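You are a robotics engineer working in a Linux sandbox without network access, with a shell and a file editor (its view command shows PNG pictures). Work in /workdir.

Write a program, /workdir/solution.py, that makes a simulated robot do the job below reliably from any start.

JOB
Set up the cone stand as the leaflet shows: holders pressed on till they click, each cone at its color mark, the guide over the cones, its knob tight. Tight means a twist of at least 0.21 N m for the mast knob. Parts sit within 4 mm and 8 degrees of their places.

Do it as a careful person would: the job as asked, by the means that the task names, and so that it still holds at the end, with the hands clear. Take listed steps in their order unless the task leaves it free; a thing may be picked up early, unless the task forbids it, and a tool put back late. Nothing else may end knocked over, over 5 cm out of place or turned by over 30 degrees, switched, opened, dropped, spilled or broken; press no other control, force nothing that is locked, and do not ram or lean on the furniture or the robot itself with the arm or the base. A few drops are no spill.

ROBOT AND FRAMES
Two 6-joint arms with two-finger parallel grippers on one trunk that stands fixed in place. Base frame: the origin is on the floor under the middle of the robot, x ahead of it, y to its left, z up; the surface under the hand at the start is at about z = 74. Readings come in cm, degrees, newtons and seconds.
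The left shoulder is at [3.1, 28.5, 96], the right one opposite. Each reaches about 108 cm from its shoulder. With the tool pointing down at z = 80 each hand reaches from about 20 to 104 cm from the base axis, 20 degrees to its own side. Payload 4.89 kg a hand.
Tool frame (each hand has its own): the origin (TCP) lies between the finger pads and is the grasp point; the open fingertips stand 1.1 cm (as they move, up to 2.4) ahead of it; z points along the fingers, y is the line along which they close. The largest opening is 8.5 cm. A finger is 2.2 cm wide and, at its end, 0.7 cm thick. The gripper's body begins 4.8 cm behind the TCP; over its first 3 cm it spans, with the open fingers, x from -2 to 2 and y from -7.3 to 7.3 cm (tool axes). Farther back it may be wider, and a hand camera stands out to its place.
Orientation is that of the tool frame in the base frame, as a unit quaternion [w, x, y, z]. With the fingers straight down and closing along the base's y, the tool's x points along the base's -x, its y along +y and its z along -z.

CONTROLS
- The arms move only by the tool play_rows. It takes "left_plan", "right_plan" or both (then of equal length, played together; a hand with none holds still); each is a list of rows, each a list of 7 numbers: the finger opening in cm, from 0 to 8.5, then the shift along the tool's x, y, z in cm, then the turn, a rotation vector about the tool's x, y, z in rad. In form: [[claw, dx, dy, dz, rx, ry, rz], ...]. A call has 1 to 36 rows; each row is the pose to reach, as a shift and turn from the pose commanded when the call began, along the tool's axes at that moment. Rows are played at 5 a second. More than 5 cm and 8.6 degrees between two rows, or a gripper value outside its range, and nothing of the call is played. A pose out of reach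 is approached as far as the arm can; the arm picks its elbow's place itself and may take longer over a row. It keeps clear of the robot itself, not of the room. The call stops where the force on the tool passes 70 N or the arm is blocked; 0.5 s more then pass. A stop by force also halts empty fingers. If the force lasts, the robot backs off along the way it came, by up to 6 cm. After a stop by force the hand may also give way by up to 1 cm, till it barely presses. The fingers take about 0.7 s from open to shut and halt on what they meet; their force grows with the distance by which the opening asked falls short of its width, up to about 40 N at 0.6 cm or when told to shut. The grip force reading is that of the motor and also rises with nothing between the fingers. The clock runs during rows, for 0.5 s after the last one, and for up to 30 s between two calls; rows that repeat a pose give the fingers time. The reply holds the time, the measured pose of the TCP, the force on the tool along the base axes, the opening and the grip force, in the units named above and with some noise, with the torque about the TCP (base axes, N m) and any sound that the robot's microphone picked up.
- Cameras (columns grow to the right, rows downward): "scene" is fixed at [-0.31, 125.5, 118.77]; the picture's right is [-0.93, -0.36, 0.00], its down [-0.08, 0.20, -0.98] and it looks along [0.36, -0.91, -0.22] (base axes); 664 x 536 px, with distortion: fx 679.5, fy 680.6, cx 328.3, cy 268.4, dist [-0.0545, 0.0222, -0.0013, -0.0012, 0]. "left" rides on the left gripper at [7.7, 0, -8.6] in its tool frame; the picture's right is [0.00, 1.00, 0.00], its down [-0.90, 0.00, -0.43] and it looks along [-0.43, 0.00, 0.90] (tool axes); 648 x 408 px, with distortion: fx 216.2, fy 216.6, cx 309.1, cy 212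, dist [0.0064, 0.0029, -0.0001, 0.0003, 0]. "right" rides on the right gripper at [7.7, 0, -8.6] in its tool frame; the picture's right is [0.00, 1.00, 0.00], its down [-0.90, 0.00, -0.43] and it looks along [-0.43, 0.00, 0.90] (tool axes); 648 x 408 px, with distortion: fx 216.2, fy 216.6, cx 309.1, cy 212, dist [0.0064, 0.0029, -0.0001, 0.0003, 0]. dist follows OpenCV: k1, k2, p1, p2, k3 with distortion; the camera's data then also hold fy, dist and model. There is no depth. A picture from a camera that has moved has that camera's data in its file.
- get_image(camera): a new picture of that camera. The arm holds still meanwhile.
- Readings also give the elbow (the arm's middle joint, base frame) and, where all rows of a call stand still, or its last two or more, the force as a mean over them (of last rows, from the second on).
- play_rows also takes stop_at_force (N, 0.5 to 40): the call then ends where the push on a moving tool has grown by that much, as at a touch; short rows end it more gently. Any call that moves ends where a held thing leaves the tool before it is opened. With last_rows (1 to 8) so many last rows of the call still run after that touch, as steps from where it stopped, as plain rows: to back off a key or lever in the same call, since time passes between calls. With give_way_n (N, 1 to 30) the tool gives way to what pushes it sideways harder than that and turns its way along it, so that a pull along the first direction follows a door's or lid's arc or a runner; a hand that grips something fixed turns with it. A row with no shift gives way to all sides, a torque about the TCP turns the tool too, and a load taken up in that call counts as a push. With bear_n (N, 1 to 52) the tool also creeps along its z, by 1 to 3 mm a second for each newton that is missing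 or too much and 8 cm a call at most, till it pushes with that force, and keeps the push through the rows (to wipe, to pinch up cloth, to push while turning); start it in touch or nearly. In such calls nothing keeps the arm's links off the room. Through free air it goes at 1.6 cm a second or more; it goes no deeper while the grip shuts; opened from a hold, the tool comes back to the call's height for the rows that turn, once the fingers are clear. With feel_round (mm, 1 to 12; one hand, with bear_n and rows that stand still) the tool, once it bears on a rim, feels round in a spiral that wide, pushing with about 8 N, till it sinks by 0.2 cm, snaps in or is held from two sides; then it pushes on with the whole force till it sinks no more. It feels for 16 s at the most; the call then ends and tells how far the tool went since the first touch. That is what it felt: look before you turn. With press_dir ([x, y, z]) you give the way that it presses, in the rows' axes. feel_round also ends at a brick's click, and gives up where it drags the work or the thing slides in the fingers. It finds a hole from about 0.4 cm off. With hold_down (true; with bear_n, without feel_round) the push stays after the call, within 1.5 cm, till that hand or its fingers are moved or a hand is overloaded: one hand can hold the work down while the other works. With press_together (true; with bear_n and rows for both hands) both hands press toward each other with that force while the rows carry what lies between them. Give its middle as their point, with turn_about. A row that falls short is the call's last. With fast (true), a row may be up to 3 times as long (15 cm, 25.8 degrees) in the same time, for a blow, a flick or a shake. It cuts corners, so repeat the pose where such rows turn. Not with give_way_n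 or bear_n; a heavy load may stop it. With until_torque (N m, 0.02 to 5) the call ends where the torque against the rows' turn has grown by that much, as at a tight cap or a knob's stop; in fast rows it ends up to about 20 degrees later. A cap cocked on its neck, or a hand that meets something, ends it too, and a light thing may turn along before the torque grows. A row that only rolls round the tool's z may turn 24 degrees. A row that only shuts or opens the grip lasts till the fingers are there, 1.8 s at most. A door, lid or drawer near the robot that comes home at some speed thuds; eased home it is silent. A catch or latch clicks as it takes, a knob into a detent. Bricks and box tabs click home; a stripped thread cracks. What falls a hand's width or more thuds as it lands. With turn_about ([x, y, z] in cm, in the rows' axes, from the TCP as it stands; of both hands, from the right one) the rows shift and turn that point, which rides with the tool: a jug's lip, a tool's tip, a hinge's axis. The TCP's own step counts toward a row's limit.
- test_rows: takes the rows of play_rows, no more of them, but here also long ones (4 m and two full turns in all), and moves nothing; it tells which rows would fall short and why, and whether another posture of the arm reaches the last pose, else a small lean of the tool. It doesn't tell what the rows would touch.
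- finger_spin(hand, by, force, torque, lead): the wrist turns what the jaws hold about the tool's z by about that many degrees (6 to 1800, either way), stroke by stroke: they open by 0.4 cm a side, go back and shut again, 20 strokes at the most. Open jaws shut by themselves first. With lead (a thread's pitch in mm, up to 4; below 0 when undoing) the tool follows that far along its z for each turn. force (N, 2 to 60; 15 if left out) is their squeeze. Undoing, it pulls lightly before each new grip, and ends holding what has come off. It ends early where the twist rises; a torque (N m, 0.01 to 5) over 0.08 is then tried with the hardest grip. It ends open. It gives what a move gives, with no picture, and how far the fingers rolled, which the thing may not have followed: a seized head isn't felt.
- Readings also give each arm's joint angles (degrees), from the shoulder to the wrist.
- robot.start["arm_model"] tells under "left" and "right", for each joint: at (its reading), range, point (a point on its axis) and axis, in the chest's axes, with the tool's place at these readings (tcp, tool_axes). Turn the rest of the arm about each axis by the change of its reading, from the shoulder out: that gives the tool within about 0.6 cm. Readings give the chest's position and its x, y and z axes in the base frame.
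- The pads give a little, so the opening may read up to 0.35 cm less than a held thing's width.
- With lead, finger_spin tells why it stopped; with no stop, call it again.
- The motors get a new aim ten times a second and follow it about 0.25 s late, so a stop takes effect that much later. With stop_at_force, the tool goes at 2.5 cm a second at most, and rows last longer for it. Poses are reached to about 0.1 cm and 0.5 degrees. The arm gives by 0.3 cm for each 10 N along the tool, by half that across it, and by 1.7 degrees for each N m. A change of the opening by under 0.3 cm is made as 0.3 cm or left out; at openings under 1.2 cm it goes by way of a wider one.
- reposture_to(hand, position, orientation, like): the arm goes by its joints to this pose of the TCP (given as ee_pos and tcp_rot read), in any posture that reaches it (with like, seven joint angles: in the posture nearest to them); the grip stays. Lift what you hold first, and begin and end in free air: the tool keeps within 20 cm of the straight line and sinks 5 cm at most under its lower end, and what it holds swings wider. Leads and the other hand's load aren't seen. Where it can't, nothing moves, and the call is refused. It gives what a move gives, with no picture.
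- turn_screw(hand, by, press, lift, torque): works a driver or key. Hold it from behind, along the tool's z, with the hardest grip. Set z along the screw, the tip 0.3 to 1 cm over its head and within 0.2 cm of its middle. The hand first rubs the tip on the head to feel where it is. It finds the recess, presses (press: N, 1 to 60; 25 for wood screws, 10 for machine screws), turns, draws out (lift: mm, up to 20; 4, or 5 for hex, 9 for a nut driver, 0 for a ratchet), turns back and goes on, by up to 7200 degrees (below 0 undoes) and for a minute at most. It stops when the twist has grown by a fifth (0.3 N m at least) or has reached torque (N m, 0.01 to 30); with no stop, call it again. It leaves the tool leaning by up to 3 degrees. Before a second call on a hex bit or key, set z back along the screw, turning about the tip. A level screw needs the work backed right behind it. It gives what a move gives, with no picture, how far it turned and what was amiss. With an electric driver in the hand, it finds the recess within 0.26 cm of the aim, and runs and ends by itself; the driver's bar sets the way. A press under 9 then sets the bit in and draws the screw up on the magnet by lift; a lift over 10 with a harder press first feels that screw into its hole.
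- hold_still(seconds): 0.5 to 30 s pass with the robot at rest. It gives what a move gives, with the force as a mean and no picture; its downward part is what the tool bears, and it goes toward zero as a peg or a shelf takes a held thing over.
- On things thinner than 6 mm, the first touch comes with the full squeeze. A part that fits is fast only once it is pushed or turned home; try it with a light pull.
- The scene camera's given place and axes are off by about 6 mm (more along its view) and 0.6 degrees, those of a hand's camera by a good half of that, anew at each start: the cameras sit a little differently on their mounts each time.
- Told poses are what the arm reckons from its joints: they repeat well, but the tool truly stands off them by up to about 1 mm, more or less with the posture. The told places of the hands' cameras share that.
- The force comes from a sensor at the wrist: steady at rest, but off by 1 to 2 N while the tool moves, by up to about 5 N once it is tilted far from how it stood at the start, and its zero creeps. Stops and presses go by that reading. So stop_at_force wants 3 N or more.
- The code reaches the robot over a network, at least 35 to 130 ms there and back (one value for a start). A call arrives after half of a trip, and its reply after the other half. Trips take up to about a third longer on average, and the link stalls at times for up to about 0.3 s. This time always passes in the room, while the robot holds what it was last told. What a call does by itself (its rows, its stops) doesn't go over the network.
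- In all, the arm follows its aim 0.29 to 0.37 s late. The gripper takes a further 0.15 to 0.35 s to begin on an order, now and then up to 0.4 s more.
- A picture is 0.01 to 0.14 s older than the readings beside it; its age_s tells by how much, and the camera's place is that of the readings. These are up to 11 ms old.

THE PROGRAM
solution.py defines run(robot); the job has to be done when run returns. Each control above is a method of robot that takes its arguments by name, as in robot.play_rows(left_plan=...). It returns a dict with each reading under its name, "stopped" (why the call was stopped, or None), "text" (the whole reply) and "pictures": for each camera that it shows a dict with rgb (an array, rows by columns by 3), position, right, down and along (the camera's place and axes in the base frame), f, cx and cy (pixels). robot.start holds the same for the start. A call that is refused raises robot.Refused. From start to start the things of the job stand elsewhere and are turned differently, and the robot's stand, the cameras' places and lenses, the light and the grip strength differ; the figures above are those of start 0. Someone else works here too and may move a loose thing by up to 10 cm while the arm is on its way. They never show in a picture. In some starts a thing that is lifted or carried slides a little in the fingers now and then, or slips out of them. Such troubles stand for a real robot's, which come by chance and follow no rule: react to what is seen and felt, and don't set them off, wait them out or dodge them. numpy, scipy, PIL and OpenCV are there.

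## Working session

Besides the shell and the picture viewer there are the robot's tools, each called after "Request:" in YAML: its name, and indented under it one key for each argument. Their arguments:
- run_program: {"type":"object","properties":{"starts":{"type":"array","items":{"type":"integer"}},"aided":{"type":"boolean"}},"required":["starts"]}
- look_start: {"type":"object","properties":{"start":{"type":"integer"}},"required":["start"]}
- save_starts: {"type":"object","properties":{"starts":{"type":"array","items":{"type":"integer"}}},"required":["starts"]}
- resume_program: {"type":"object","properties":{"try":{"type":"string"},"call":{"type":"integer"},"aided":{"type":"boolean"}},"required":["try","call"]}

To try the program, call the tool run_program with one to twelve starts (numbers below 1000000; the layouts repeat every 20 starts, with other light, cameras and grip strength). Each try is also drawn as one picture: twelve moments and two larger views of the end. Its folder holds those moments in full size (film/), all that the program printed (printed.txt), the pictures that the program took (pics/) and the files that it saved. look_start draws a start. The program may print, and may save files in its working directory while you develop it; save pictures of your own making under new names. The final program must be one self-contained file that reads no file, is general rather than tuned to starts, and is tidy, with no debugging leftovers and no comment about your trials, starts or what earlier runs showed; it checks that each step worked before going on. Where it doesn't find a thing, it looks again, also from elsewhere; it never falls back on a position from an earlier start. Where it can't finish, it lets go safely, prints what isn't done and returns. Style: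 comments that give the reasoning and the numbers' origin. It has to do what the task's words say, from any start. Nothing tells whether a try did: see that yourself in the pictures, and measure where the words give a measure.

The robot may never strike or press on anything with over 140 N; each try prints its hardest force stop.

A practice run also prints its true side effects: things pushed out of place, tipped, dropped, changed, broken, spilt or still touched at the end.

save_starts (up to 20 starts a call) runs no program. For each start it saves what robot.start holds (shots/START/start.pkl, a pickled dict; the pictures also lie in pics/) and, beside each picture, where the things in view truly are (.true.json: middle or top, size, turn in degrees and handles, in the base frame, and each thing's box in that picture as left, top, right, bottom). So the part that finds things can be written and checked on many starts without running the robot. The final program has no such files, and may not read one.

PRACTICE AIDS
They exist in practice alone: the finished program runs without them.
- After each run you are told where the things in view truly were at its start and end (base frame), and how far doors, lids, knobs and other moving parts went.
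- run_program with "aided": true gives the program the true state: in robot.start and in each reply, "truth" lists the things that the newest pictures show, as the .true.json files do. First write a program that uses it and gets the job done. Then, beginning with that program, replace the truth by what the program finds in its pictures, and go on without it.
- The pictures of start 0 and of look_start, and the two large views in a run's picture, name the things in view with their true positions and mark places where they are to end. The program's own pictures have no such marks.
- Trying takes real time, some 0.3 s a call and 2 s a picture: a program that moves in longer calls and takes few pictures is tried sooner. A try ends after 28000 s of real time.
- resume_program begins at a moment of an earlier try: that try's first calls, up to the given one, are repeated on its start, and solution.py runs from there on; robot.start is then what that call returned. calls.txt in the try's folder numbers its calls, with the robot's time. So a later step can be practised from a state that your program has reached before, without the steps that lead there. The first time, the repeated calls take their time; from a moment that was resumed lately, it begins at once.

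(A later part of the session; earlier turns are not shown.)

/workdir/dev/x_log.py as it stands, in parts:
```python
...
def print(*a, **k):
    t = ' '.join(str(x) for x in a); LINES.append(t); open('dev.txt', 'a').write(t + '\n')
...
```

Request:
run_program:
  starts: [221,226,238,241,246,227,236,258,210,211,212,213]

```text
start 221: the program ran to its end; ended at 882 s after 534 calls; force stops 0; side effects: none; picture: runs/055_start221/film.png
truly, at the start (base frame, cm): cone stand base middle [62.9, 1.8, 78.7], turned -90.0 degrees; thread cone middle [60.2, 36.8, 80.6], turned 167.0 degrees; thread cone middle [41.6, 25.7, 80.6], turned 29.0 degrees; thread cone middle [62.2, 24.1, 80.6], turned 98.0 degrees; thread cone middle [47.8, 38.5, 80.6], turned 151.0 degrees; lower mast middle [66.7, -20.2, 81.9], turned -90.0 degrees; mast rod middle [66.6, -28.2, 82.7], turned -90.0 degrees; thread guide middle [47.3, 2.0, 77.0], turned -90.0 degrees; cone holder middle [42.0, -26.4, 77.1], turned -31.0 degrees; cone holder middle [41.4, -35.0, 77.1], turned -106.0 degrees; cone holder middle [54.1, -29.0, 77.1], turned -93.0 degrees; cone holder middle [61.9, -41.1, 76.9], turned -57.0 degrees; mast knob middle [41.9, -19.7, 75.8], turned -33.0 degrees; cone stand board middle [56.3, 1.9, 75.6], turned -90.0 degrees; cone stand leaflet middle [87.7, 7.7, 87.3], turned -101.0 degrees
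truly, at the end (base frame, cm): cone stand base middle [62.9, 1.8, 78.7], turned -90.0 degrees; thread cone middle [61.1, 13.0, 82.7], turned 137.0 degrees; thread cone middle [61.1, 5.6, 82.7], turned 59.0 degrees; thread cone middle [61.1, -1.9, 82.7], turned 129.0 degrees; thread cone middle [61.0, -9.3, 82.7], turned 151.0 degrees; lower mast middle [67.3, 1.8, 83.5], turned -90.0 degrees; mast rod middle [66.9, 1.8, 95.3], turned -90.0 degrees; thread guide middle [63.8, 1.8, 100.7], turned -91.0 degrees; cone holder middle [61.0, 5.7, 78.7], turned -4.0 degrees; cone holder middle [61.0, -1.9, 78.7], turned -77.0 degrees; cone holder middle [61.2, 13.1, 78.7], turned -93.0 degrees; cone holder middle [60.9, -9.4, 78.7], turned -13.0 degrees
The stand is set up.

start 226: the program ran to its end; ended at 962 s after 551 calls; force stops 0; side effects: none; picture: runs/055_start226/film.png
truly, at the start (base frame, cm): cone stand base middle [78.1, -4.0, 78.7], turned -90.0 degrees; thread cone middle [75.4, 34.6, 80.6], turned 147.0 degrees; thread cone middle [56.8, 14.9, 80.6], turned -26.0 degrees; thread cone middle [78.9, 15.9, 80.6], turned -177.0 degrees; thread cone middle [66.4, 34.9, 80.6], turned 158.0 degrees; lower mast middle [82.0, -26.0, 81.9], turned -90.0 degrees; mast rod middle [82.0, -34.0, 82.7], turned -90.0 degrees; thread guide middle [62.5, -4.0, 77.0], turned -90.0 degrees; cone holder middle [65.0, -30.6, 77.1], turned 4.0 degrees; cone holder middle [63.7, -47.4, 76.8], turned 168.0 degrees; cone holder middle [74.0, -31.0, 77.1], turned 86.0 degrees; cone holder middle [74.2, -45.2, 77.1], turned 97.0 degrees; mast knob middle [67.8, -22.8, 75.8], turned -53.0 degrees; cone stand board middle [71.5, -4.0, 75.6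], turned -90.0 degrees
truly, at the end (base frame, cm): cone stand base middle [78.1, -4.0, 78.7], turned -90.0 degrees; thread cone middle [76.4, 7.3, 82.7], turned -169.0 degrees; thread cone middle [76.2, -0.2, 82.7], turned 18.0 degrees; thread cone middle [76.3, -7.7, 82.7], turned 152.0 degrees; thread cone middle [76.2, -15.2, 82.7], turned 127.0 degrees; lower mast middle [82.5, -4.0, 83.5], turned -90.0 degrees; mast rod middle [82.1, -4.0, 95.3], turned -90.0 degrees; thread guide middle [79.0, -4.0, 100.7], turned -91.0 degrees; cone holder middle [76.2, -0.2, 78.7], turned -13.0 degrees; cone holder middle [76.2, -15.3, 78.7], turned 138.0 degrees; cone holder middle [76.3, 7.3, 78.7], turned 107.0 degrees; cone holder middle [76.3, -7.7, 78.7], turned 53.0 degrees; mast knob middle [81.8, -4.1, 102.8], turned -66.0 degrees
Trouble with the holder: it was gone when the hand got there.
The stand is set up.

start 238: the program ran to its end; ended at 989 s after 579 calls; force stops 0; side effects: none; picture: runs/055_start238/film.png
truly, at the start (base frame, cm): cone stand base middle [78.1, 11.0, 78.7], turned -90.0 degrees; thread cone middle [78.9, 47.2, 80.6], turned -134.0 degrees; thread cone middle [56.9, 39.7, 80.6], turned -168.0 degrees; thread cone middle [68.7, 32.0, 80.6], turned 94.0 degrees; thread cone middle [66.5, 46.0, 80.6], turned 79.0 degrees; lower mast middle [82.0, -11.0, 81.9], turned -90.0 degrees; mast rod middle [82.0, -19.0, 82.7], turned -90.0 degrees; thread guide middle [62.5, 11.0, 77.0], turned -90.0 degrees; cone holder middle [63.0, -19.0, 77.1], turned 9.0 degrees; cone holder middle [57.2, -27.2, 77.1], turned -128.0 degrees; cone holder middle [73.7, -13.5, 77.1], turned -154.0 degrees; cone holder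 middle [69.7, -27.9, 77.1], turned 20.0 degrees; mast knob middle [54.8, -8.1, 75.5], turned -18.0 degrees; cone stand board middle [71.5, 11.0, 75.6], turned -90.0 degrees
truly, at the end (base frame, cm): cone stand base middle [78.0, 11.0, 78.7], turned -90.0 degrees; thread cone middle [76.2, 22.2, 82.7], turned -163.0 degrees; thread cone middle [76.2, 14.8, 82.7], turned 148.0 degrees; thread cone middle [76.2, 7.3, 82.7], turned 124.0 degrees; thread cone middle [76.1, -0.3, 82.7], turned 79.0 degrees; lower mast middle [82.5, 11.0, 83.5], turned -90.0 degrees; mast rod middle [82.1, 11.0, 95.3], turned -90.0 degrees; thread guide middle [78.9, 11.0, 100.7], turned -91.0 degrees; cone holder middle [76.2, 14.7, 78.7], turned 22.0 degrees; cone holder middle [76.2, -0.3, 78.7], turned -99.0 degrees; cone holder middle [76.2, 22.2, 78.7], turned -162.0 degrees; cone holder middle [76.2, 7.2, 78.7], turned 50.0 degrees; mast knob middle [81.7, 11.0, 102.8], turned -29.0 degrees
Trouble with the holder: it was gone when the hand got there.
The stand is set up.

start 241: the program ran to its end; ended at 891 s after 527 calls; force stops 0; side effects: none; picture: runs/055_start241/film.png
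truly, at the start (base frame, cm): cone stand base middle [62.9, 1.8, 78.7], turned -90.0 degrees; thread cone middle [60.2, 36.8, 80.6], turned 167.0 degrees; thread cone middle [41.6, 25.7, 80.6], turned 29.0 degrees; thread cone middle [62.2, 24.1, 80.6], turned 98.0 degrees; thread cone middle [47.8, 38.5, 80.6], turned 151.0 degrees; lower mast middle [66.7, -20.2, 81.9], turned -90.0 degrees; mast rod middle [66.6, -28.2, 82.7], turned -90.0 degrees; thread guide middle [47.3, 2.0, 77.0], turned -90.0 degrees; cone holder middle [42.0, -26.4, 77.1], turned -31.0 degrees; cone holder middle [41.4, -35.0, 77.1], turned -106.0 degrees; cone holder middle [54.1, -29.0, 77.1], turned -93.0 degrees; cone holder middle [61.9, -41.1, 76.9], turned -57.0 degrees; mast knob middle [41.9, -19.7, 75.8], turned -33.0 degrees; cone stand board middle [56.3, 1.9, 75.6], turned -90.0 degrees; cone stand leaflet middle [87.7, 7.7, 87.3], turned -101.0 degrees
truly, at the end (base frame, cm): cone stand base middle [62.9, 1.8, 78.7], turned -90.0 degrees; thread cone middle [61.1, 13.1, 82.7], turned -149.0 degrees; thread cone middle [61.0, 5.6, 82.7], turned 59.0 degrees; thread cone middle [61.1, -1.9, 82.7], turned 128.0 degrees; thread cone middle [61.0, -9.4, 82.7], turned 150.0 degrees; lower mast middle [67.3, 1.8, 83.5], turned -90.0 degrees; mast rod middle [66.9, 1.8, 95.3], turned -91.0 degrees; thread guide middle [63.8, 2.0, 100.7], turned -93.0 degrees; cone holder middle [61.1, 5.6, 78.7], turned -51.0 degrees; cone holder middle [61.0, -1.9, 78.7], turned -78.0 degrees; cone holder middle [61.1, 13.1, 78.7], turned -94.0 degrees; cone holder middle [60.9, -9.4, 78.7], turned -32.0 degrees
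The stand is set up.

start 246: the program ran to its end; ended at 1020 s after 602 calls; force stops 0; side effects: none; picture: runs/055_start246/film.png
truly, at the start (base frame, cm): cone stand base middle [78.1, -4.0, 78.7], turned -90.0 degrees; thread cone middle [75.4, 34.6, 80.6], turned 147.0 degrees; thread cone middle [56.8, 14.9, 80.6], turned -26.0 degrees; thread cone middle [78.9, 15.9, 80.6], turned -177.0 degrees; thread cone middle [66.4, 34.9, 80.6], turned 158.0 degrees; lower mast middle [82.0, -26.0, 81.9], turned -90.0 degrees; mast rod middle [82.0, -34.0, 82.7], turned -90.0 degrees; thread guide middle [62.5, -4.0, 77.0], turned -90.0 degrees; cone holder middle [65.0, -30.6, 77.1], turned 4.0 degrees; cone holder middle [63.7, -47.4, 76.8], turned 168.0 degrees; cone holder middle [74.0, -31.0, 77.1], turned 86.0 degrees; cone holder middle [74.2, -45.2, 77.1], turned 97.0 degrees; mast knob middle [67.8, -22.8, 75.8], turned -53.0 degrees; cone stand board middle [71.5, -4.0, 75.6], turned -90.0 degrees
truly, at the end (base frame, cm): cone stand base middle [78.1, -4.0, 78.7], turned -90.0 degrees; thread cone middle [76.2, 7.2, 82.7], turned -168.0 degrees; thread cone middle [76.2, -0.2, 82.7], turned 19.0 degrees; thread cone middle [76.2, -7.8, 82.7], turned 167.0 degrees; thread cone middle [76.1, -15.3, 82.7], turned 150.0 degrees; lower mast middle [82.5, -4.0, 83.5], turned -90.0 degrees; mast rod middle [82.1, -4.0, 95.3], turned -90.0 degrees; thread guide middle [79.0, -4.0, 100.7], turned -91.0 degrees; cone holder middle [76.2, -0.2, 78.7], turned -13.0 degrees; cone holder middle [76.2, -15.3, 78.7], turned -152.0 degrees; cone holder middle [76.2, 7.2, 78.7], turned 56.0 degrees; cone holder middle [76.3, -7.8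, 78.7], turned 131.0 degrees; mast knob middle [81.8, -4.0, 102.8], turned -66.0 degrees
Trouble with the holder: it was gone when the hand got there.
Trouble with the cone: stopped in row 9 (left hand): the held thing left the tool.
The stand is set up.

start 227: the program ran to its end; ended at 942 s after 569 calls; force stops 0; side effects: none; picture: runs/055_start227/film.png
truly, at the start (base frame, cm): cone stand base middle [78.5, 11.3, 78.7], turned -90.0 degrees; thread cone middle [75.9, 43.7, 80.6], turned -14.0 degrees; thread cone middle [67.5, 35.4, 80.6], turned -101.0 degrees; thread cone middle [78.0, 34.0, 80.6], turned -36.0 degrees; thread cone middle [67.5, 50.1, 80.6], turned 101.0 degrees; lower mast middle [82.4, -10.7, 81.9], turned -90.0 degrees; mast rod middle [82.3, -18.7, 82.7], turned -90.0 degrees; thread guide middle [63.0, 11.4, 77.0], turned -90.0 degrees; cone holder middle [68.6, -13.4, 77.1], turned 72.0 degrees; cone holder middle [66.5, -31.8, 76.9], turned -18.0 degrees; cone holder middle [76.7, -9.5, 77.1], turned -121.0 degrees; cone holder middle [76.6, -26.5, 77.1], turned 11.0 degrees; mast knob middle [57.0, -6.1, 75.8], turned 71.0 degrees; cone stand board middle [72.0, 11.3, 75.6], turned -90.0 degrees
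truly, at the end (base frame, cm): cone stand base middle [78.5, 11.3, 78.7], turned -90.0 degrees; thread cone middle [76.8, 22.5, 82.7], turned 32.0 degrees; thread cone middle [76.8, 15.0, 82.7], turned -71.0 degrees; thread cone middle [76.8, 7.5, 82.7], turned 9.0 degrees; thread cone middle [76.6, 0.0, 82.7], turned 101.0 degrees; lower mast middle [82.9, 11.3, 83.5], turned -90.0 degrees; mast rod middle [82.6, 11.3, 95.3], turned -90.0 degrees; thread guide middle [79.4, 11.3, 100.7], turned -91.0 degrees; cone holder middle [76.7, 15.0, 78.7], turned 101.0 degrees; cone holder middle [76.7, 0.0, 78.7], turned 51.0 degrees; cone holder middle [76.8, 22.5, 78.7], turned -90.0 degrees; cone holder middle [76.6, 7.5, 78.7], turned 40.0 degrees; mast knob middle [82.2, 11.3, 102.8], turned 56.0 degrees
The stand is set up.

start 236: the program ran to its end; ended at 958 s after 567 calls; force stops 0; side effects: none; picture: runs/055_start236/film.png
truly, at the start (base frame, cm): cone stand base middle [77.1, 3.4, 78.7], turned -87.0 degrees; thread cone middle [70.8, 38.1, 80.6], turned 158.0 degrees; thread cone middle [65.5, 29.3, 80.6], turned -102.0 degrees; thread cone middle [80.4, 27.1, 80.6], turned 98.0 degrees; thread cone middle [66.2, 47.4, 80.6], turned -42.0 degrees; lower mast middle [82.0, -16.0, 81.9], turned -90.0 degrees; mast rod middle [82.0, -24.0, 82.7], turned -90.0 degrees; thread guide middle [62.5, 6.0, 77.0], turned -90.0 degrees; cone holder middle [54.0, -23.1, 76.8], turned -81.0 degrees; cone holder middle [61.4, -31.6, 77.1], turned 128.0 degrees; cone holder middle [72.9, -16.6, 77.1], turned -9.0 degrees; cone holder middle [69.8, -32.1, 77.1], turned 123.0 degrees; mast knob middle [62.5, -11.8, 75.8], turned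 -145.0 degrees; cone stand board middle [71.5, 6.0, 75.6], turned -90.0 degrees
truly, at the end (base frame, cm): cone stand base middle [77.1, 3.4, 78.7], turned -87.0 degrees; thread cone middle [74.8, 14.5, 82.7], turned 116.0 degrees; thread cone middle [75.2, 7.1, 82.7], turned -145.0 degrees; thread cone middle [75.5, -0.5, 82.7], turned 56.0 degrees; thread cone middle [75.9, -7.8, 82.7], turned -36.0 degrees; lower mast middle [81.6, 3.6, 83.5], turned -87.0 degrees; mast rod middle [81.2, 3.7, 95.3], turned -87.0 degrees; thread guide middle [78.0, 3.6, 100.7], turned -88.0 degrees; cone holder middle [75.1, 7.1, 78.7], turned -63.0 degrees; cone holder middle [75.9, -7.9, 78.7], turned 100.0 degrees; cone holder middle [74.7, 14.5, 78.7], turned -6.0 degrees; cone holder middle [75.5, -0.4, 78.7], turned 95.0 degrees
The stand is set up.

start 258: the program ran to its end; ended at 942 s after 548 calls; force stops 0; side effects: none; picture: runs/055_start258/film.png
truly, at the start (base frame, cm): cone stand base middle [78.1, 11.0, 78.7], turned -90.0 degrees; thread cone middle [78.9, 47.2, 80.6], turned -134.0 degrees; thread cone middle [56.9, 39.7, 80.6], turned -168.0 degrees; thread cone middle [68.7, 32.0, 80.6], turned 94.0 degrees; thread cone middle [66.5, 46.0, 80.6], turned 79.0 degrees; lower mast middle [82.0, -11.0, 81.9], turned -90.0 degrees; mast rod middle [82.0, -19.0, 82.7], turned -90.0 degrees; thread guide middle [62.5, 11.0, 77.0], turned -90.0 degrees; cone holder middle [63.0, -19.0, 77.1], turned 9.0 degrees; cone holder middle [57.2, -27.2, 77.1], turned -128.0 degrees; cone holder middle [73.7, -13.5, 77.1], turned -154.0 degrees; cone holder middle [69.7, -27.9, 77.1], turned 20.0 degrees; mast knob middle [54.8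, -8.1, 75.5], turned -18.0 degrees; cone stand board middle [71.5, 11.0, 75.6], turned -90.0 degrees
truly, at the end (base frame, cm): cone stand base middle [78.0, 11.0, 78.7], turned -90.0 degrees; thread cone middle [76.3, 22.2, 82.7], turned -88.0 degrees; thread cone middle [76.2, 14.7, 82.7], turned 148.0 degrees; thread cone middle [76.3, 7.2, 82.7], turned 124.0 degrees; thread cone middle [76.2, -0.3, 82.7], turned 79.0 degrees; lower mast middle [82.5, 11.0, 83.5], turned -90.0 degrees; mast rod middle [82.1, 11.0, 95.3], turned -90.0 degrees; thread guide middle [79.0, 11.1, 100.7], turned -91.0 degrees; cone holder middle [76.2, 14.7, 78.7], turned 39.0 degrees; cone holder middle [76.3, -0.3, 78.7], turned -83.0 degrees; cone holder middle [76.2, 22.2, 78.7], turned 177.0 degrees; cone holder middle [76.2, 7.2, 78.7], turned 65.0 degrees; mast knob middle [81.7, 11.0, 102.8], turned -36.0 degrees
The stand is set up.

start 210: the program ran to its end; ended at 858 s after 492 calls; force stops 0; side effects: none; picture: runs/055_start210/film.png
truly, at the start (base frame, cm): cone stand base middle [77.7, -0.1, 78.7], turned -90.0 degrees; thread cone middle [74.7, 34.3, 80.6], turned -145.0 degrees; thread cone middle [61.0, 21.0, 80.6], turned -131.0 degrees; thread cone middle [71.1, 25.0, 80.6], turned 3.0 degrees; thread cone middle [62.8, 35.7, 80.6], turned 58.0 degrees; lower mast middle [81.8, -22.1, 81.9], turned -90.0 degrees; mast rod middle [81.8, -30.1, 82.7], turned -90.0 degrees; thread guide middle [62.1, -0.2, 77.0], turned -90.0 degrees; cone holder middle [58.1, -26.3, 77.1], turned 7.0 degrees; cone holder middle [61.8, -37.5, 77.1], turned -169.0 degrees; cone holder middle [73.5, -29.9, 77.1], turned 47.0 degrees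; cone holder middle [76.8, -41.0, 77.1], turned 170.0 degrees; mast knob middle [66.8, -21.6, 75.8], turned -91.0 degrees; cone stand board middle [71.1, -0.1, 75.6], turned -90.0 degrees
truly, at the end (base frame, cm): cone stand base middle [77.7, -0.1, 78.7], turned -90.0 degrees; thread cone middle [75.8, 11.1, 82.7], turned 171.0 degrees; thread cone middle [75.9, 3.6, 82.7], turned -176.0 degrees; thread cone middle [75.9, -3.8, 82.7], turned -42.0 degrees; thread cone middle [75.9, -11.4, 82.7], turned 58.0 degrees; lower mast middle [82.1, -0.1, 83.5], turned -89.0 degrees; mast rod middle [81.8, -0.1, 95.3], turned -89.0 degrees; thread guide middle [78.7, -0.2, 100.7], turned -90.0 degrees; cone holder middle [75.8, 3.7, 78.7], turned 37.0 degrees; cone holder middle [75.9, -3.8, 78.7], turned 161.0 degrees; cone holder middle [75.8, 11.1, 78.7], turned 46.0 degrees; cone holder middle [76.0, -11.4, 78.7], turned 125.0 degrees; mast knob middle [81.5, -0.2, 102.8], turned -79.0 degrees
The stand is set up.

start 211: the program ran to its end; ended at 941 s after 544 calls; force stops 0; side effects: none; picture: runs/055_start211/film.png
truly, at the start (base frame, cm): cone stand base middle [72.9, 5.4, 78.7], turned -90.0 degrees; thread cone middle [71.3, 46.2, 80.6], turned 179.0 degrees; thread cone middle [57.5, 26.3, 80.6], turned -36.0 degrees; thread cone middle [71.1, 29.5, 80.6], turned -104.0 degrees; thread cone middle [61.1, 38.3, 80.6], turned -120.0 degrees; lower mast middle [77.1, -16.6, 81.9], turned -90.0 degrees; mast rod middle [77.1, -24.6, 82.7], turned -90.0 degrees; thread guide middle [57.4, 5.2, 77.0], turned -90.0 degrees; cone holder middle [52.0, -14.9, 77.1], turned -73.0 degrees; cone holder middle [52.1, -28.4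, 77.1], turned -130.0 degrees; cone holder middle [61.4, -19.9, 77.1], turned 100.0 degrees; cone holder middle [64.2, -35.5, 77.1], turned -101.0 degrees; mast knob middle [59.0, -13.3, 75.8], turned 90.0 degrees; cone stand board middle [66.4, 5.3, 75.6], turned -90.0 degrees; cone stand leaflet middle [96.0, 20.0, 87.3], turned -85.0 degrees
truly, at the end (base frame, cm): cone stand base middle [72.9, 5.3, 78.7], turned -90.0 degrees; thread cone middle [71.0, 16.6, 82.7], turned 134.0 degrees; thread cone middle [71.1, 9.0, 82.7], turned -81.0 degrees; thread cone middle [71.1, 1.6, 82.7], turned -149.0 degrees; thread cone middle [71.2, -5.9, 82.7], turned -120.0 degrees; lower mast middle [77.4, 5.4, 83.5], turned -90.0 degrees; mast rod middle [77.0, 5.4, 95.3], turned -90.0 degrees; thread guide middle [73.8, 5.4, 100.7], turned -90.0 degrees; cone holder middle [71.1, 9.1, 78.7], turned -103.0 degrees; cone holder middle [71.1, 1.6, 78.7], turned -159.0 degrees; cone holder middle [71.1, 16.6, 78.7], turned 103.0 degrees; cone holder middle [71.2, -5.9, 78.7], turned -133.0 degrees
The stand is set up.

start 212: the program ran to its end; ended at 910 s after 528 calls; force stops 0; side effects: none; picture: runs/055_start212/film.png
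truly, at the start (base frame, cm): cone stand base middle [63.1, 11.0, 78.7], turned -90.0 degrees; thread cone middle [63.8, 43.6, 80.6], turned -33.0 degrees; thread cone middle [49.8, 33.5, 80.6], turned -30.0 degrees; thread cone middle [61.6, 32.8, 80.6], turned 54.0 degrees; thread cone middle [52.2, 51.6, 80.6], turned -80.0 degrees; lower mast middle [67.0, -11.0, 81.9], turned -90.0 degrees; mast rod middle [67.0, -19.0, 82.7], turned -90.0 degrees; thread guide middle [47.5, 11.0, 77.0], turned -90.0 degrees; cone holder middle [43.1, -19.8, 77.1], turned -161.0 degrees; cone holder middle [48.5, -30.5, 77.1], turned 76.0 degrees; cone holder middle [58.8, -13.3, 77.1], turned 153.0 degrees; cone holder middle [62.2, -28.0, 77.1], turned 93.0 degrees; mast knob middle [43.8, -6.5, 75.8], turned -133.0 degrees; cone stand board middle [56.5, 11.0, 75.6], turned -90.0 degrees; cone stand leaflet middle [89.8, 1.7, 87.3], turned -85.0 degrees; yellow t-shirt middle [90.9, 61.5, 77.6], its own corners (two of the hem, then the upper outer ends) [[90.5, 69.4, 74.5], [91.3, 62.2, 74.5], [81.1, 56.6, 74.5], [98.6, 67.0, 74.5]], the middle of its top edge [88.6, 53.1, 74.9], 21% lying open
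truly, at the end (base frame, cm): cone stand base middle [63.1, 11.0, 78.7], turned -90.0 degrees; thread cone middle [61.2, 22.2, 82.7], turned -77.0 degrees; thread cone middle [61.3, 14.7, 82.7], turned -74.0 degrees; thread cone middle [61.3, 7.2, 82.7], turned 24.0 degrees; thread cone middle [61.3, -0.2, 82.7], turned -80.0 degrees; lower mast middle [67.5, 11.0, 83.5], turned -90.0 degrees; mast rod middle [67.1, 11.0, 95.3], turned -90.0 degrees; thread guide middle [64.0, 11.0, 100.7], turned -90.0 degrees; cone holder middle [61.2, 14.8, 78.7], turned 169.0 degrees; cone holder middle [61.3, -0.3, 78.7], turned 103.0 degrees; cone holder middle [61.2, 22.2, 78.7], turned 123.0 degrees; cone holder middle [61.3, 7.2, 78.7], turned 63.0 degrees; mast knob middle [66.8, 11.0, 102.8], turned -146.0 degrees
The stand is set up.

start 213: the program ran to its end; ended at 921 s after 559 calls; force stops 0; side effects: none; picture: runs/055_start213/film.png
truly, at the start (base frame, cm): cone stand base middle [72.7, 9.6, 78.7], turned -90.0 degrees; thread cone middle [70.2, 45.4, 80.6], turned -176.0 degrees; thread cone middle [56.9, 36.4, 80.6], turned -92.0 degrees; thread cone middle [69.0, 32.6, 80.6], turned -170.0 degrees; thread cone middle [59.7, 46.3, 80.6], turned -24.0 degrees; lower mast middle [76.8, -12.3, 81.9], turned -90.0 degrees; mast rod middle [76.8, -20.3, 82.7], turned -90.0 degrees; thread guide middle [57.2, 9.5, 77.0], turned -90.0 degrees; cone holder middle [52.6, -14.2, 77.1], turned -64.0 degrees; cone holder middle [54.4, -27.6, 77.1], turned 57.0 degrees; cone holder middle [64.9, -12.6, 77.1], turned -96.0 degrees; cone holder middle [69.7, -30.0, 77.1], turned 103.0 degrees; mast knob middle [58.8, -9.0, 75.8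], turned 90.0 degrees; cone stand board middle [66.2, 9.6, 75.6], turned -90.0 degrees
truly, at the end (base frame, cm): cone stand base middle [72.7, 9.6, 78.7], turned -90.0 degrees; thread cone middle [70.8, 20.8, 82.7], turned 138.0 degrees; thread cone middle [70.9, 13.3, 82.7], turned -137.0 degrees; thread cone middle [71.0, 5.8, 82.7], turned 145.0 degrees; thread cone middle [71.0, -1.6, 82.7], turned -23.0 degrees; lower mast middle [77.1, 9.7, 83.5], turned -90.0 degrees; mast rod middle [76.7, 9.6, 95.3], turned -90.0 degrees; thread guide middle [73.6, 9.6, 100.7], turned -90.0 degrees; cone holder middle [70.9, 13.4, 78.7], turned -109.0 degrees; cone holder middle [70.9, -1.6, 78.7], turned 27.0 degrees; cone holder middle [70.8, 20.9, 78.7], turned -99.0 degrees; cone holder middle [70.9, 5.9, 78.7], turned 91.0 degrees; mast knob middle [76.4, 9.6, 102.8], turned 74.0 degrees
The stand is set up.
```

```bash
cd /workdir; cmp solution.py final_v4.py && echo same; ls runs | tail -15; ls runs/055_start221 runs/055_start221/film; ls runs/055_start221/pics | tail -8; tail -20 runs/055_start221/printed.txt
```

```text
same
051_start218
053_start4
054_start4
055_start210
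055_start211
055_start212
055_start213
055_start221
055_start226
055_start227
055_start236
055_start238
055_start241
055_start246
055_start258
runs/055_start221:
calls.txt
film
film.png
pics
printed.txt
solution.py

runs/055_start221/film:
00_0s.png
01_30s.png
02_66s.png
03_91s.png
04_167s.png
05_208s.png
06_293s.png
07_365s.png
08_502s.png
09_621s.png
10_814s.png
11_882s.png
567_right.json
567_right.png
570_right.json
570_right.png
576_left.json
576_left.png
580_left.json
580_left.png
The stand is set up.
```

```bash
cd /workdir; python3 -c "
from PIL import Image
import glob
ims=[]
for s in (221,241,236,211):
    f=sorted(glob.glob(f'runs/055_start{s}/film/*.png'))[-1]
    im=Image.open(f); print(f, im.size); ims.append(im.convert('RGB'))
w,h=ims[0].size
o=Image.new('RGB',(2*w,2*h))
for i,im in enumerate(ims): o.paste(im,((i%2)*w,(i//2)*h))
o.save('/tmp/last4.png')
"; for s in 221 241 236 211; do tail -12 runs/055_start$s/calls.txt | cut -c1-220; echo; done
```

```text
runs/055_start221/film/11_882s.png (640, 400)
runs/055_start241/film/11_891s.png (640, 400)
runs/055_start236/film/11_958s.png (640, 400)
runs/055_start211/film/11_941s.png (640, 400)
523 862.2 s play_rows
524 865.0 s play_rows
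525 866.1 s play_rows
526 866.1 s get_image
527 867.3 s play_rows
528 870.0 s play_rows
529 871.1 s play_rows
530 871.2 s get_image
531 874.7 s play_rows
532 876.2 s play_rows
533 877.4 s play_rows
534 881.7 s play_rows

516 870.9 s play_rows
517 874.0 s play_rows
518 875.2 s play_rows
519 875.3 s get_image
520 876.5 s play_rows
521 879.3 s play_rows
522 880.4 s play_rows
523 880.6 s get_image
524 883.8 s play_rows
525 885.3 s play_rows
526 886.5 s play_rows
527 890.8 s play_rows

556 940.0 s play_rows
557 941.1 s play_rows
558 941.1 s get_image
559 942.3 s play_rows
560 945.0 s play_rows
561 946.1 s play_rows
562 946.2 s get_image
563 949.8 s play_rows
564 951.3 s play_rows
565 952.5 s play_rows
566 957.0 s play_rows
567 958.1 s play_rows

533 922.4 s play_rows
534 923.6 s play_rows
535 923.7 s get_image
536 924.9 s play_rows
537 927.4 s play_rows
538 928.6 s play_rows
539 928.7 s get_image
540 932.3 s play_rows
541 933.9 s play_rows
542 935.1 s play_rows
543 939.5 s play_rows
544 940.7 s play_rows
```

View /tmp/last4.png

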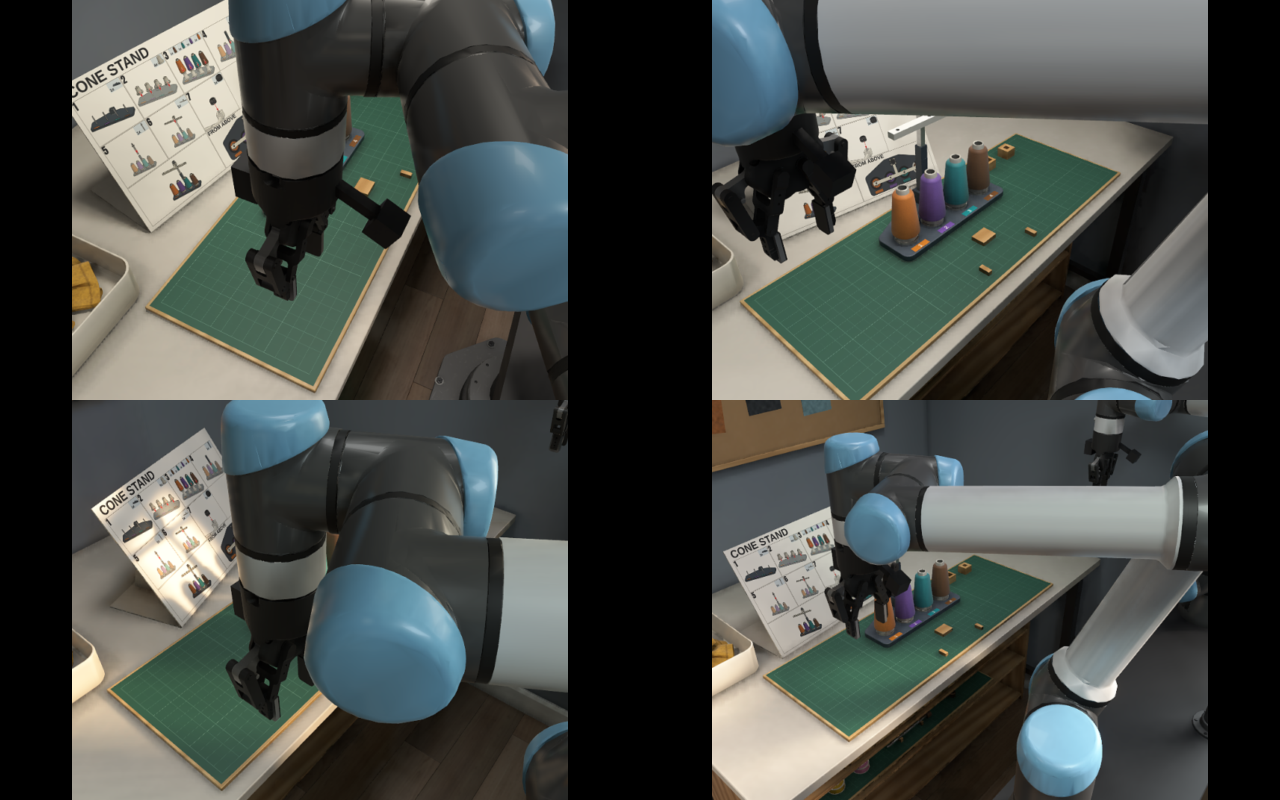

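View /workdir/runs/055_start221/film.png

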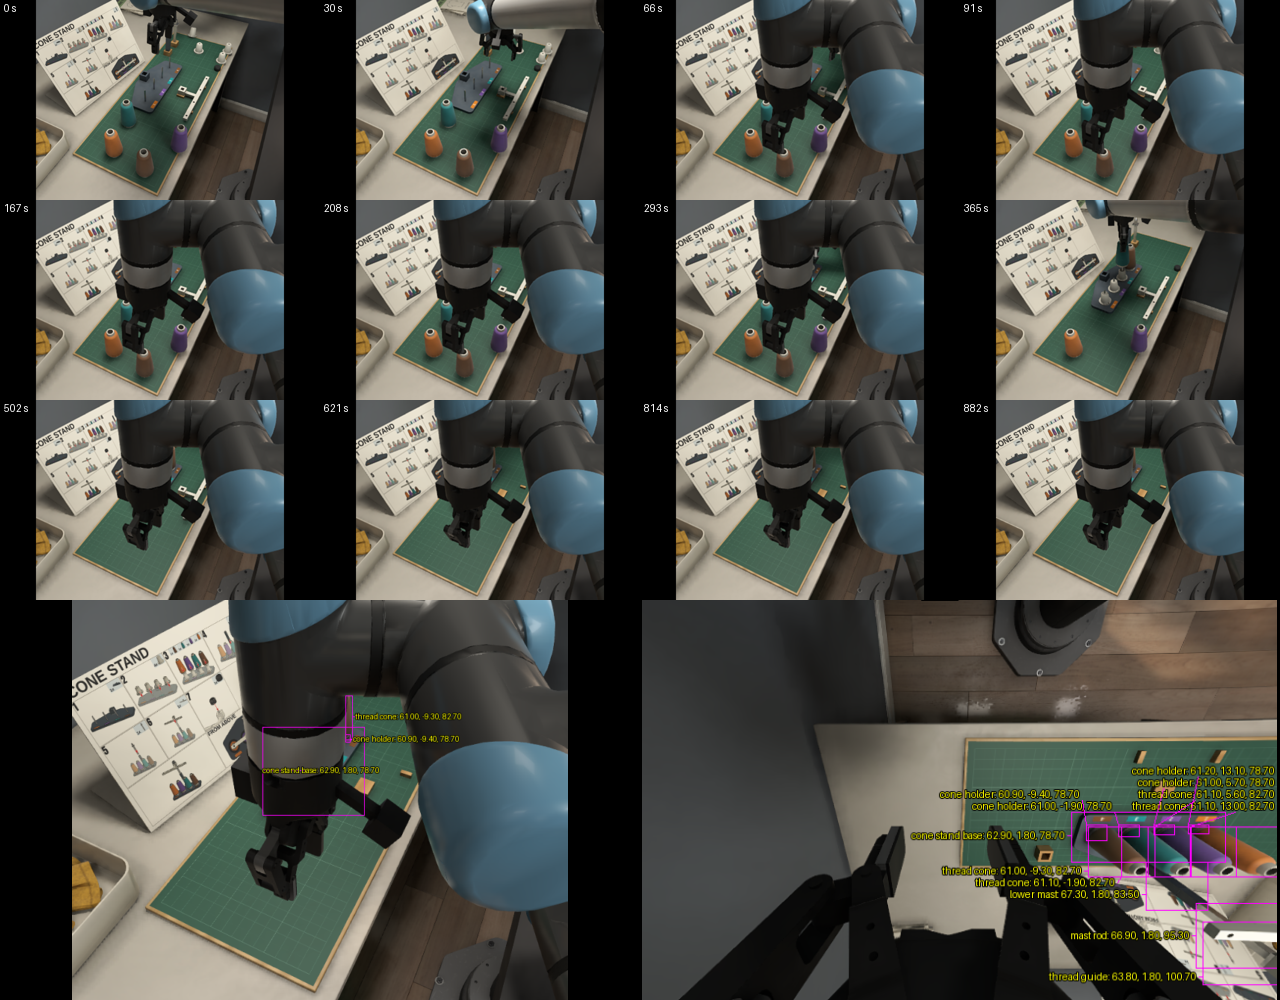

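```bash
cd /workdir; python3 -c "
from PIL import Image, ImageDraw
import glob
rows=[]
for s in (221,241,236,211):
    fs=sorted(glob.glob(f'runs/055_start{s}/pics/*.png'))[-4:]
    print(fs)
    r=[]
    for f in fs:
        im=Image.open(f).convert('RGB'); ImageDraw.Draw(im).text((5,5),f,fill=(255,255,0)); r.append(im)
    rows.append(r)
w,h=648,408
for k in (0,1):
    o=Image.new('RGB',(2*w,4*h))
    for j,r in enumerate(rows[2*k:2*k+2]):
        for i,im in enumerate(r): o.paste(im,((i%2)*w,(2*j+i//2)*h))
    o.save(f'/tmp/lasthand{k}.png')
"; grep -n "def \|^class " solution.py | tail -60
```

```text
['runs/055_start221/pics/567_right.png', 'runs/055_start221/pics/570_right.png', 'runs/055_start221/pics/576_left.png', 'runs/055_start221/pics/580_left.png']
['runs/055_start241/pics/562_right.png', 'runs/055_start241/pics/565_right.png', 'runs/055_start241/pics/569_left.png', 'runs/055_start241/pics/573_left.png']
['runs/055_start236/pics/603_left.png', 'runs/055_start236/pics/606_left.png', 'runs/055_start236/pics/609_left.png', 'runs/055_start236/pics/613_left.png']
['runs/055_start211/pics/580_left.png', 'runs/055_start211/pics/583_left.png', 'runs/055_start211/pics/586_left.png', 'runs/055_start211/pics/590_left.png']
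1237:        def unexplained(points):
1250:    def take_stock(self, kinds, regions, doubts=3, enough=SURE):
1269:    def place(self, part, pose, views):
1280:    def track(self, part, views):
1299:    def check_ends(self, part, views):
1324:    def miss(self, part):
1335:def slant(tool):
1341:class Workplace:
1344:    def __init__(self, robot):
1350:    def held(self, hand):
1353:    def nearest_hand(self, point):
1358:    def park(self, hand):
1363:    def way_out(self, hand, tool, opening, part=None, grip=None):
1365:        def gap_along(tools):
1377:    def travel(self, hand, goal, alone=True):
1385:        def over(pose, z):   # far out, the arm can't lift as high as near its shoulder
1417:    def look_from(self, hand, place, yaw=0.0, lean=0.0):
1428:    def look_at(self, points, count):
1456:    def survey(self):
1474:    def calibrate_camera(self, hand):
1512:    def look_over(self, hand, shift):
1519:    def look_round(self, place):
1525:    def restock(self, place=None, kinds=KIT):
1544:    def least_lift(self, hand, part, pose, tool, width):
1556:    def best_turn(self, hand, part, pose, tool_in_part, width, mounting=False, picking=False):
1590:    def plan(self, part, start, goal, mounting=False):
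1592:        def least(hold):
1608:    def better_rest(self, part, seat, cost):
1647:    def confirm(self, part):
1659:    def pick(self, part, views, hand, tool, width):
1698:    def check_grip(self, hand, part, view):
1717:    def let_go(self, hand, part):
1721:    def set_down(self, hand, part, pose):
1731:    def drag(self, part):
1764:    def fetch(self, part, seat):
1785:    def free_hands(self):
1813:class Job(Workplace):
1814:    def seat_pose(self, part, target, seat):
1820:    def measure(self, part, views):
1833:        def fitted(start):
1850:    def in_place(self, hand, part):
1861:    def join(self, hand, part, target, seat):
1869:        def over(height, side=(0, 0, 0)):
1899:    def press_home(self, hand, part, seat, free):
1916:    def tighten(self, hand, knob, guide):
1922:        def tool(a):
1925:        def swung():
1928:        def swing_to(goal, step=8.0, **options):
1936:        def twist():
1939:        def free(half):
1979:    def mount(self, part, target, seat):
1995:    def look_on_seat(self, part, target, seat):
2009:    def missing(self):
2029:    def recover(self, part, target, seat):
2041:    def todo(self):
2054:    def choose(self, kind):
2061:        def likeness(order):   # orange and brown have much the same hue, but orange is twice as vivid
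2065:    def assemble(self):
2083:    def retire(self):
2095:def run(robot):
```

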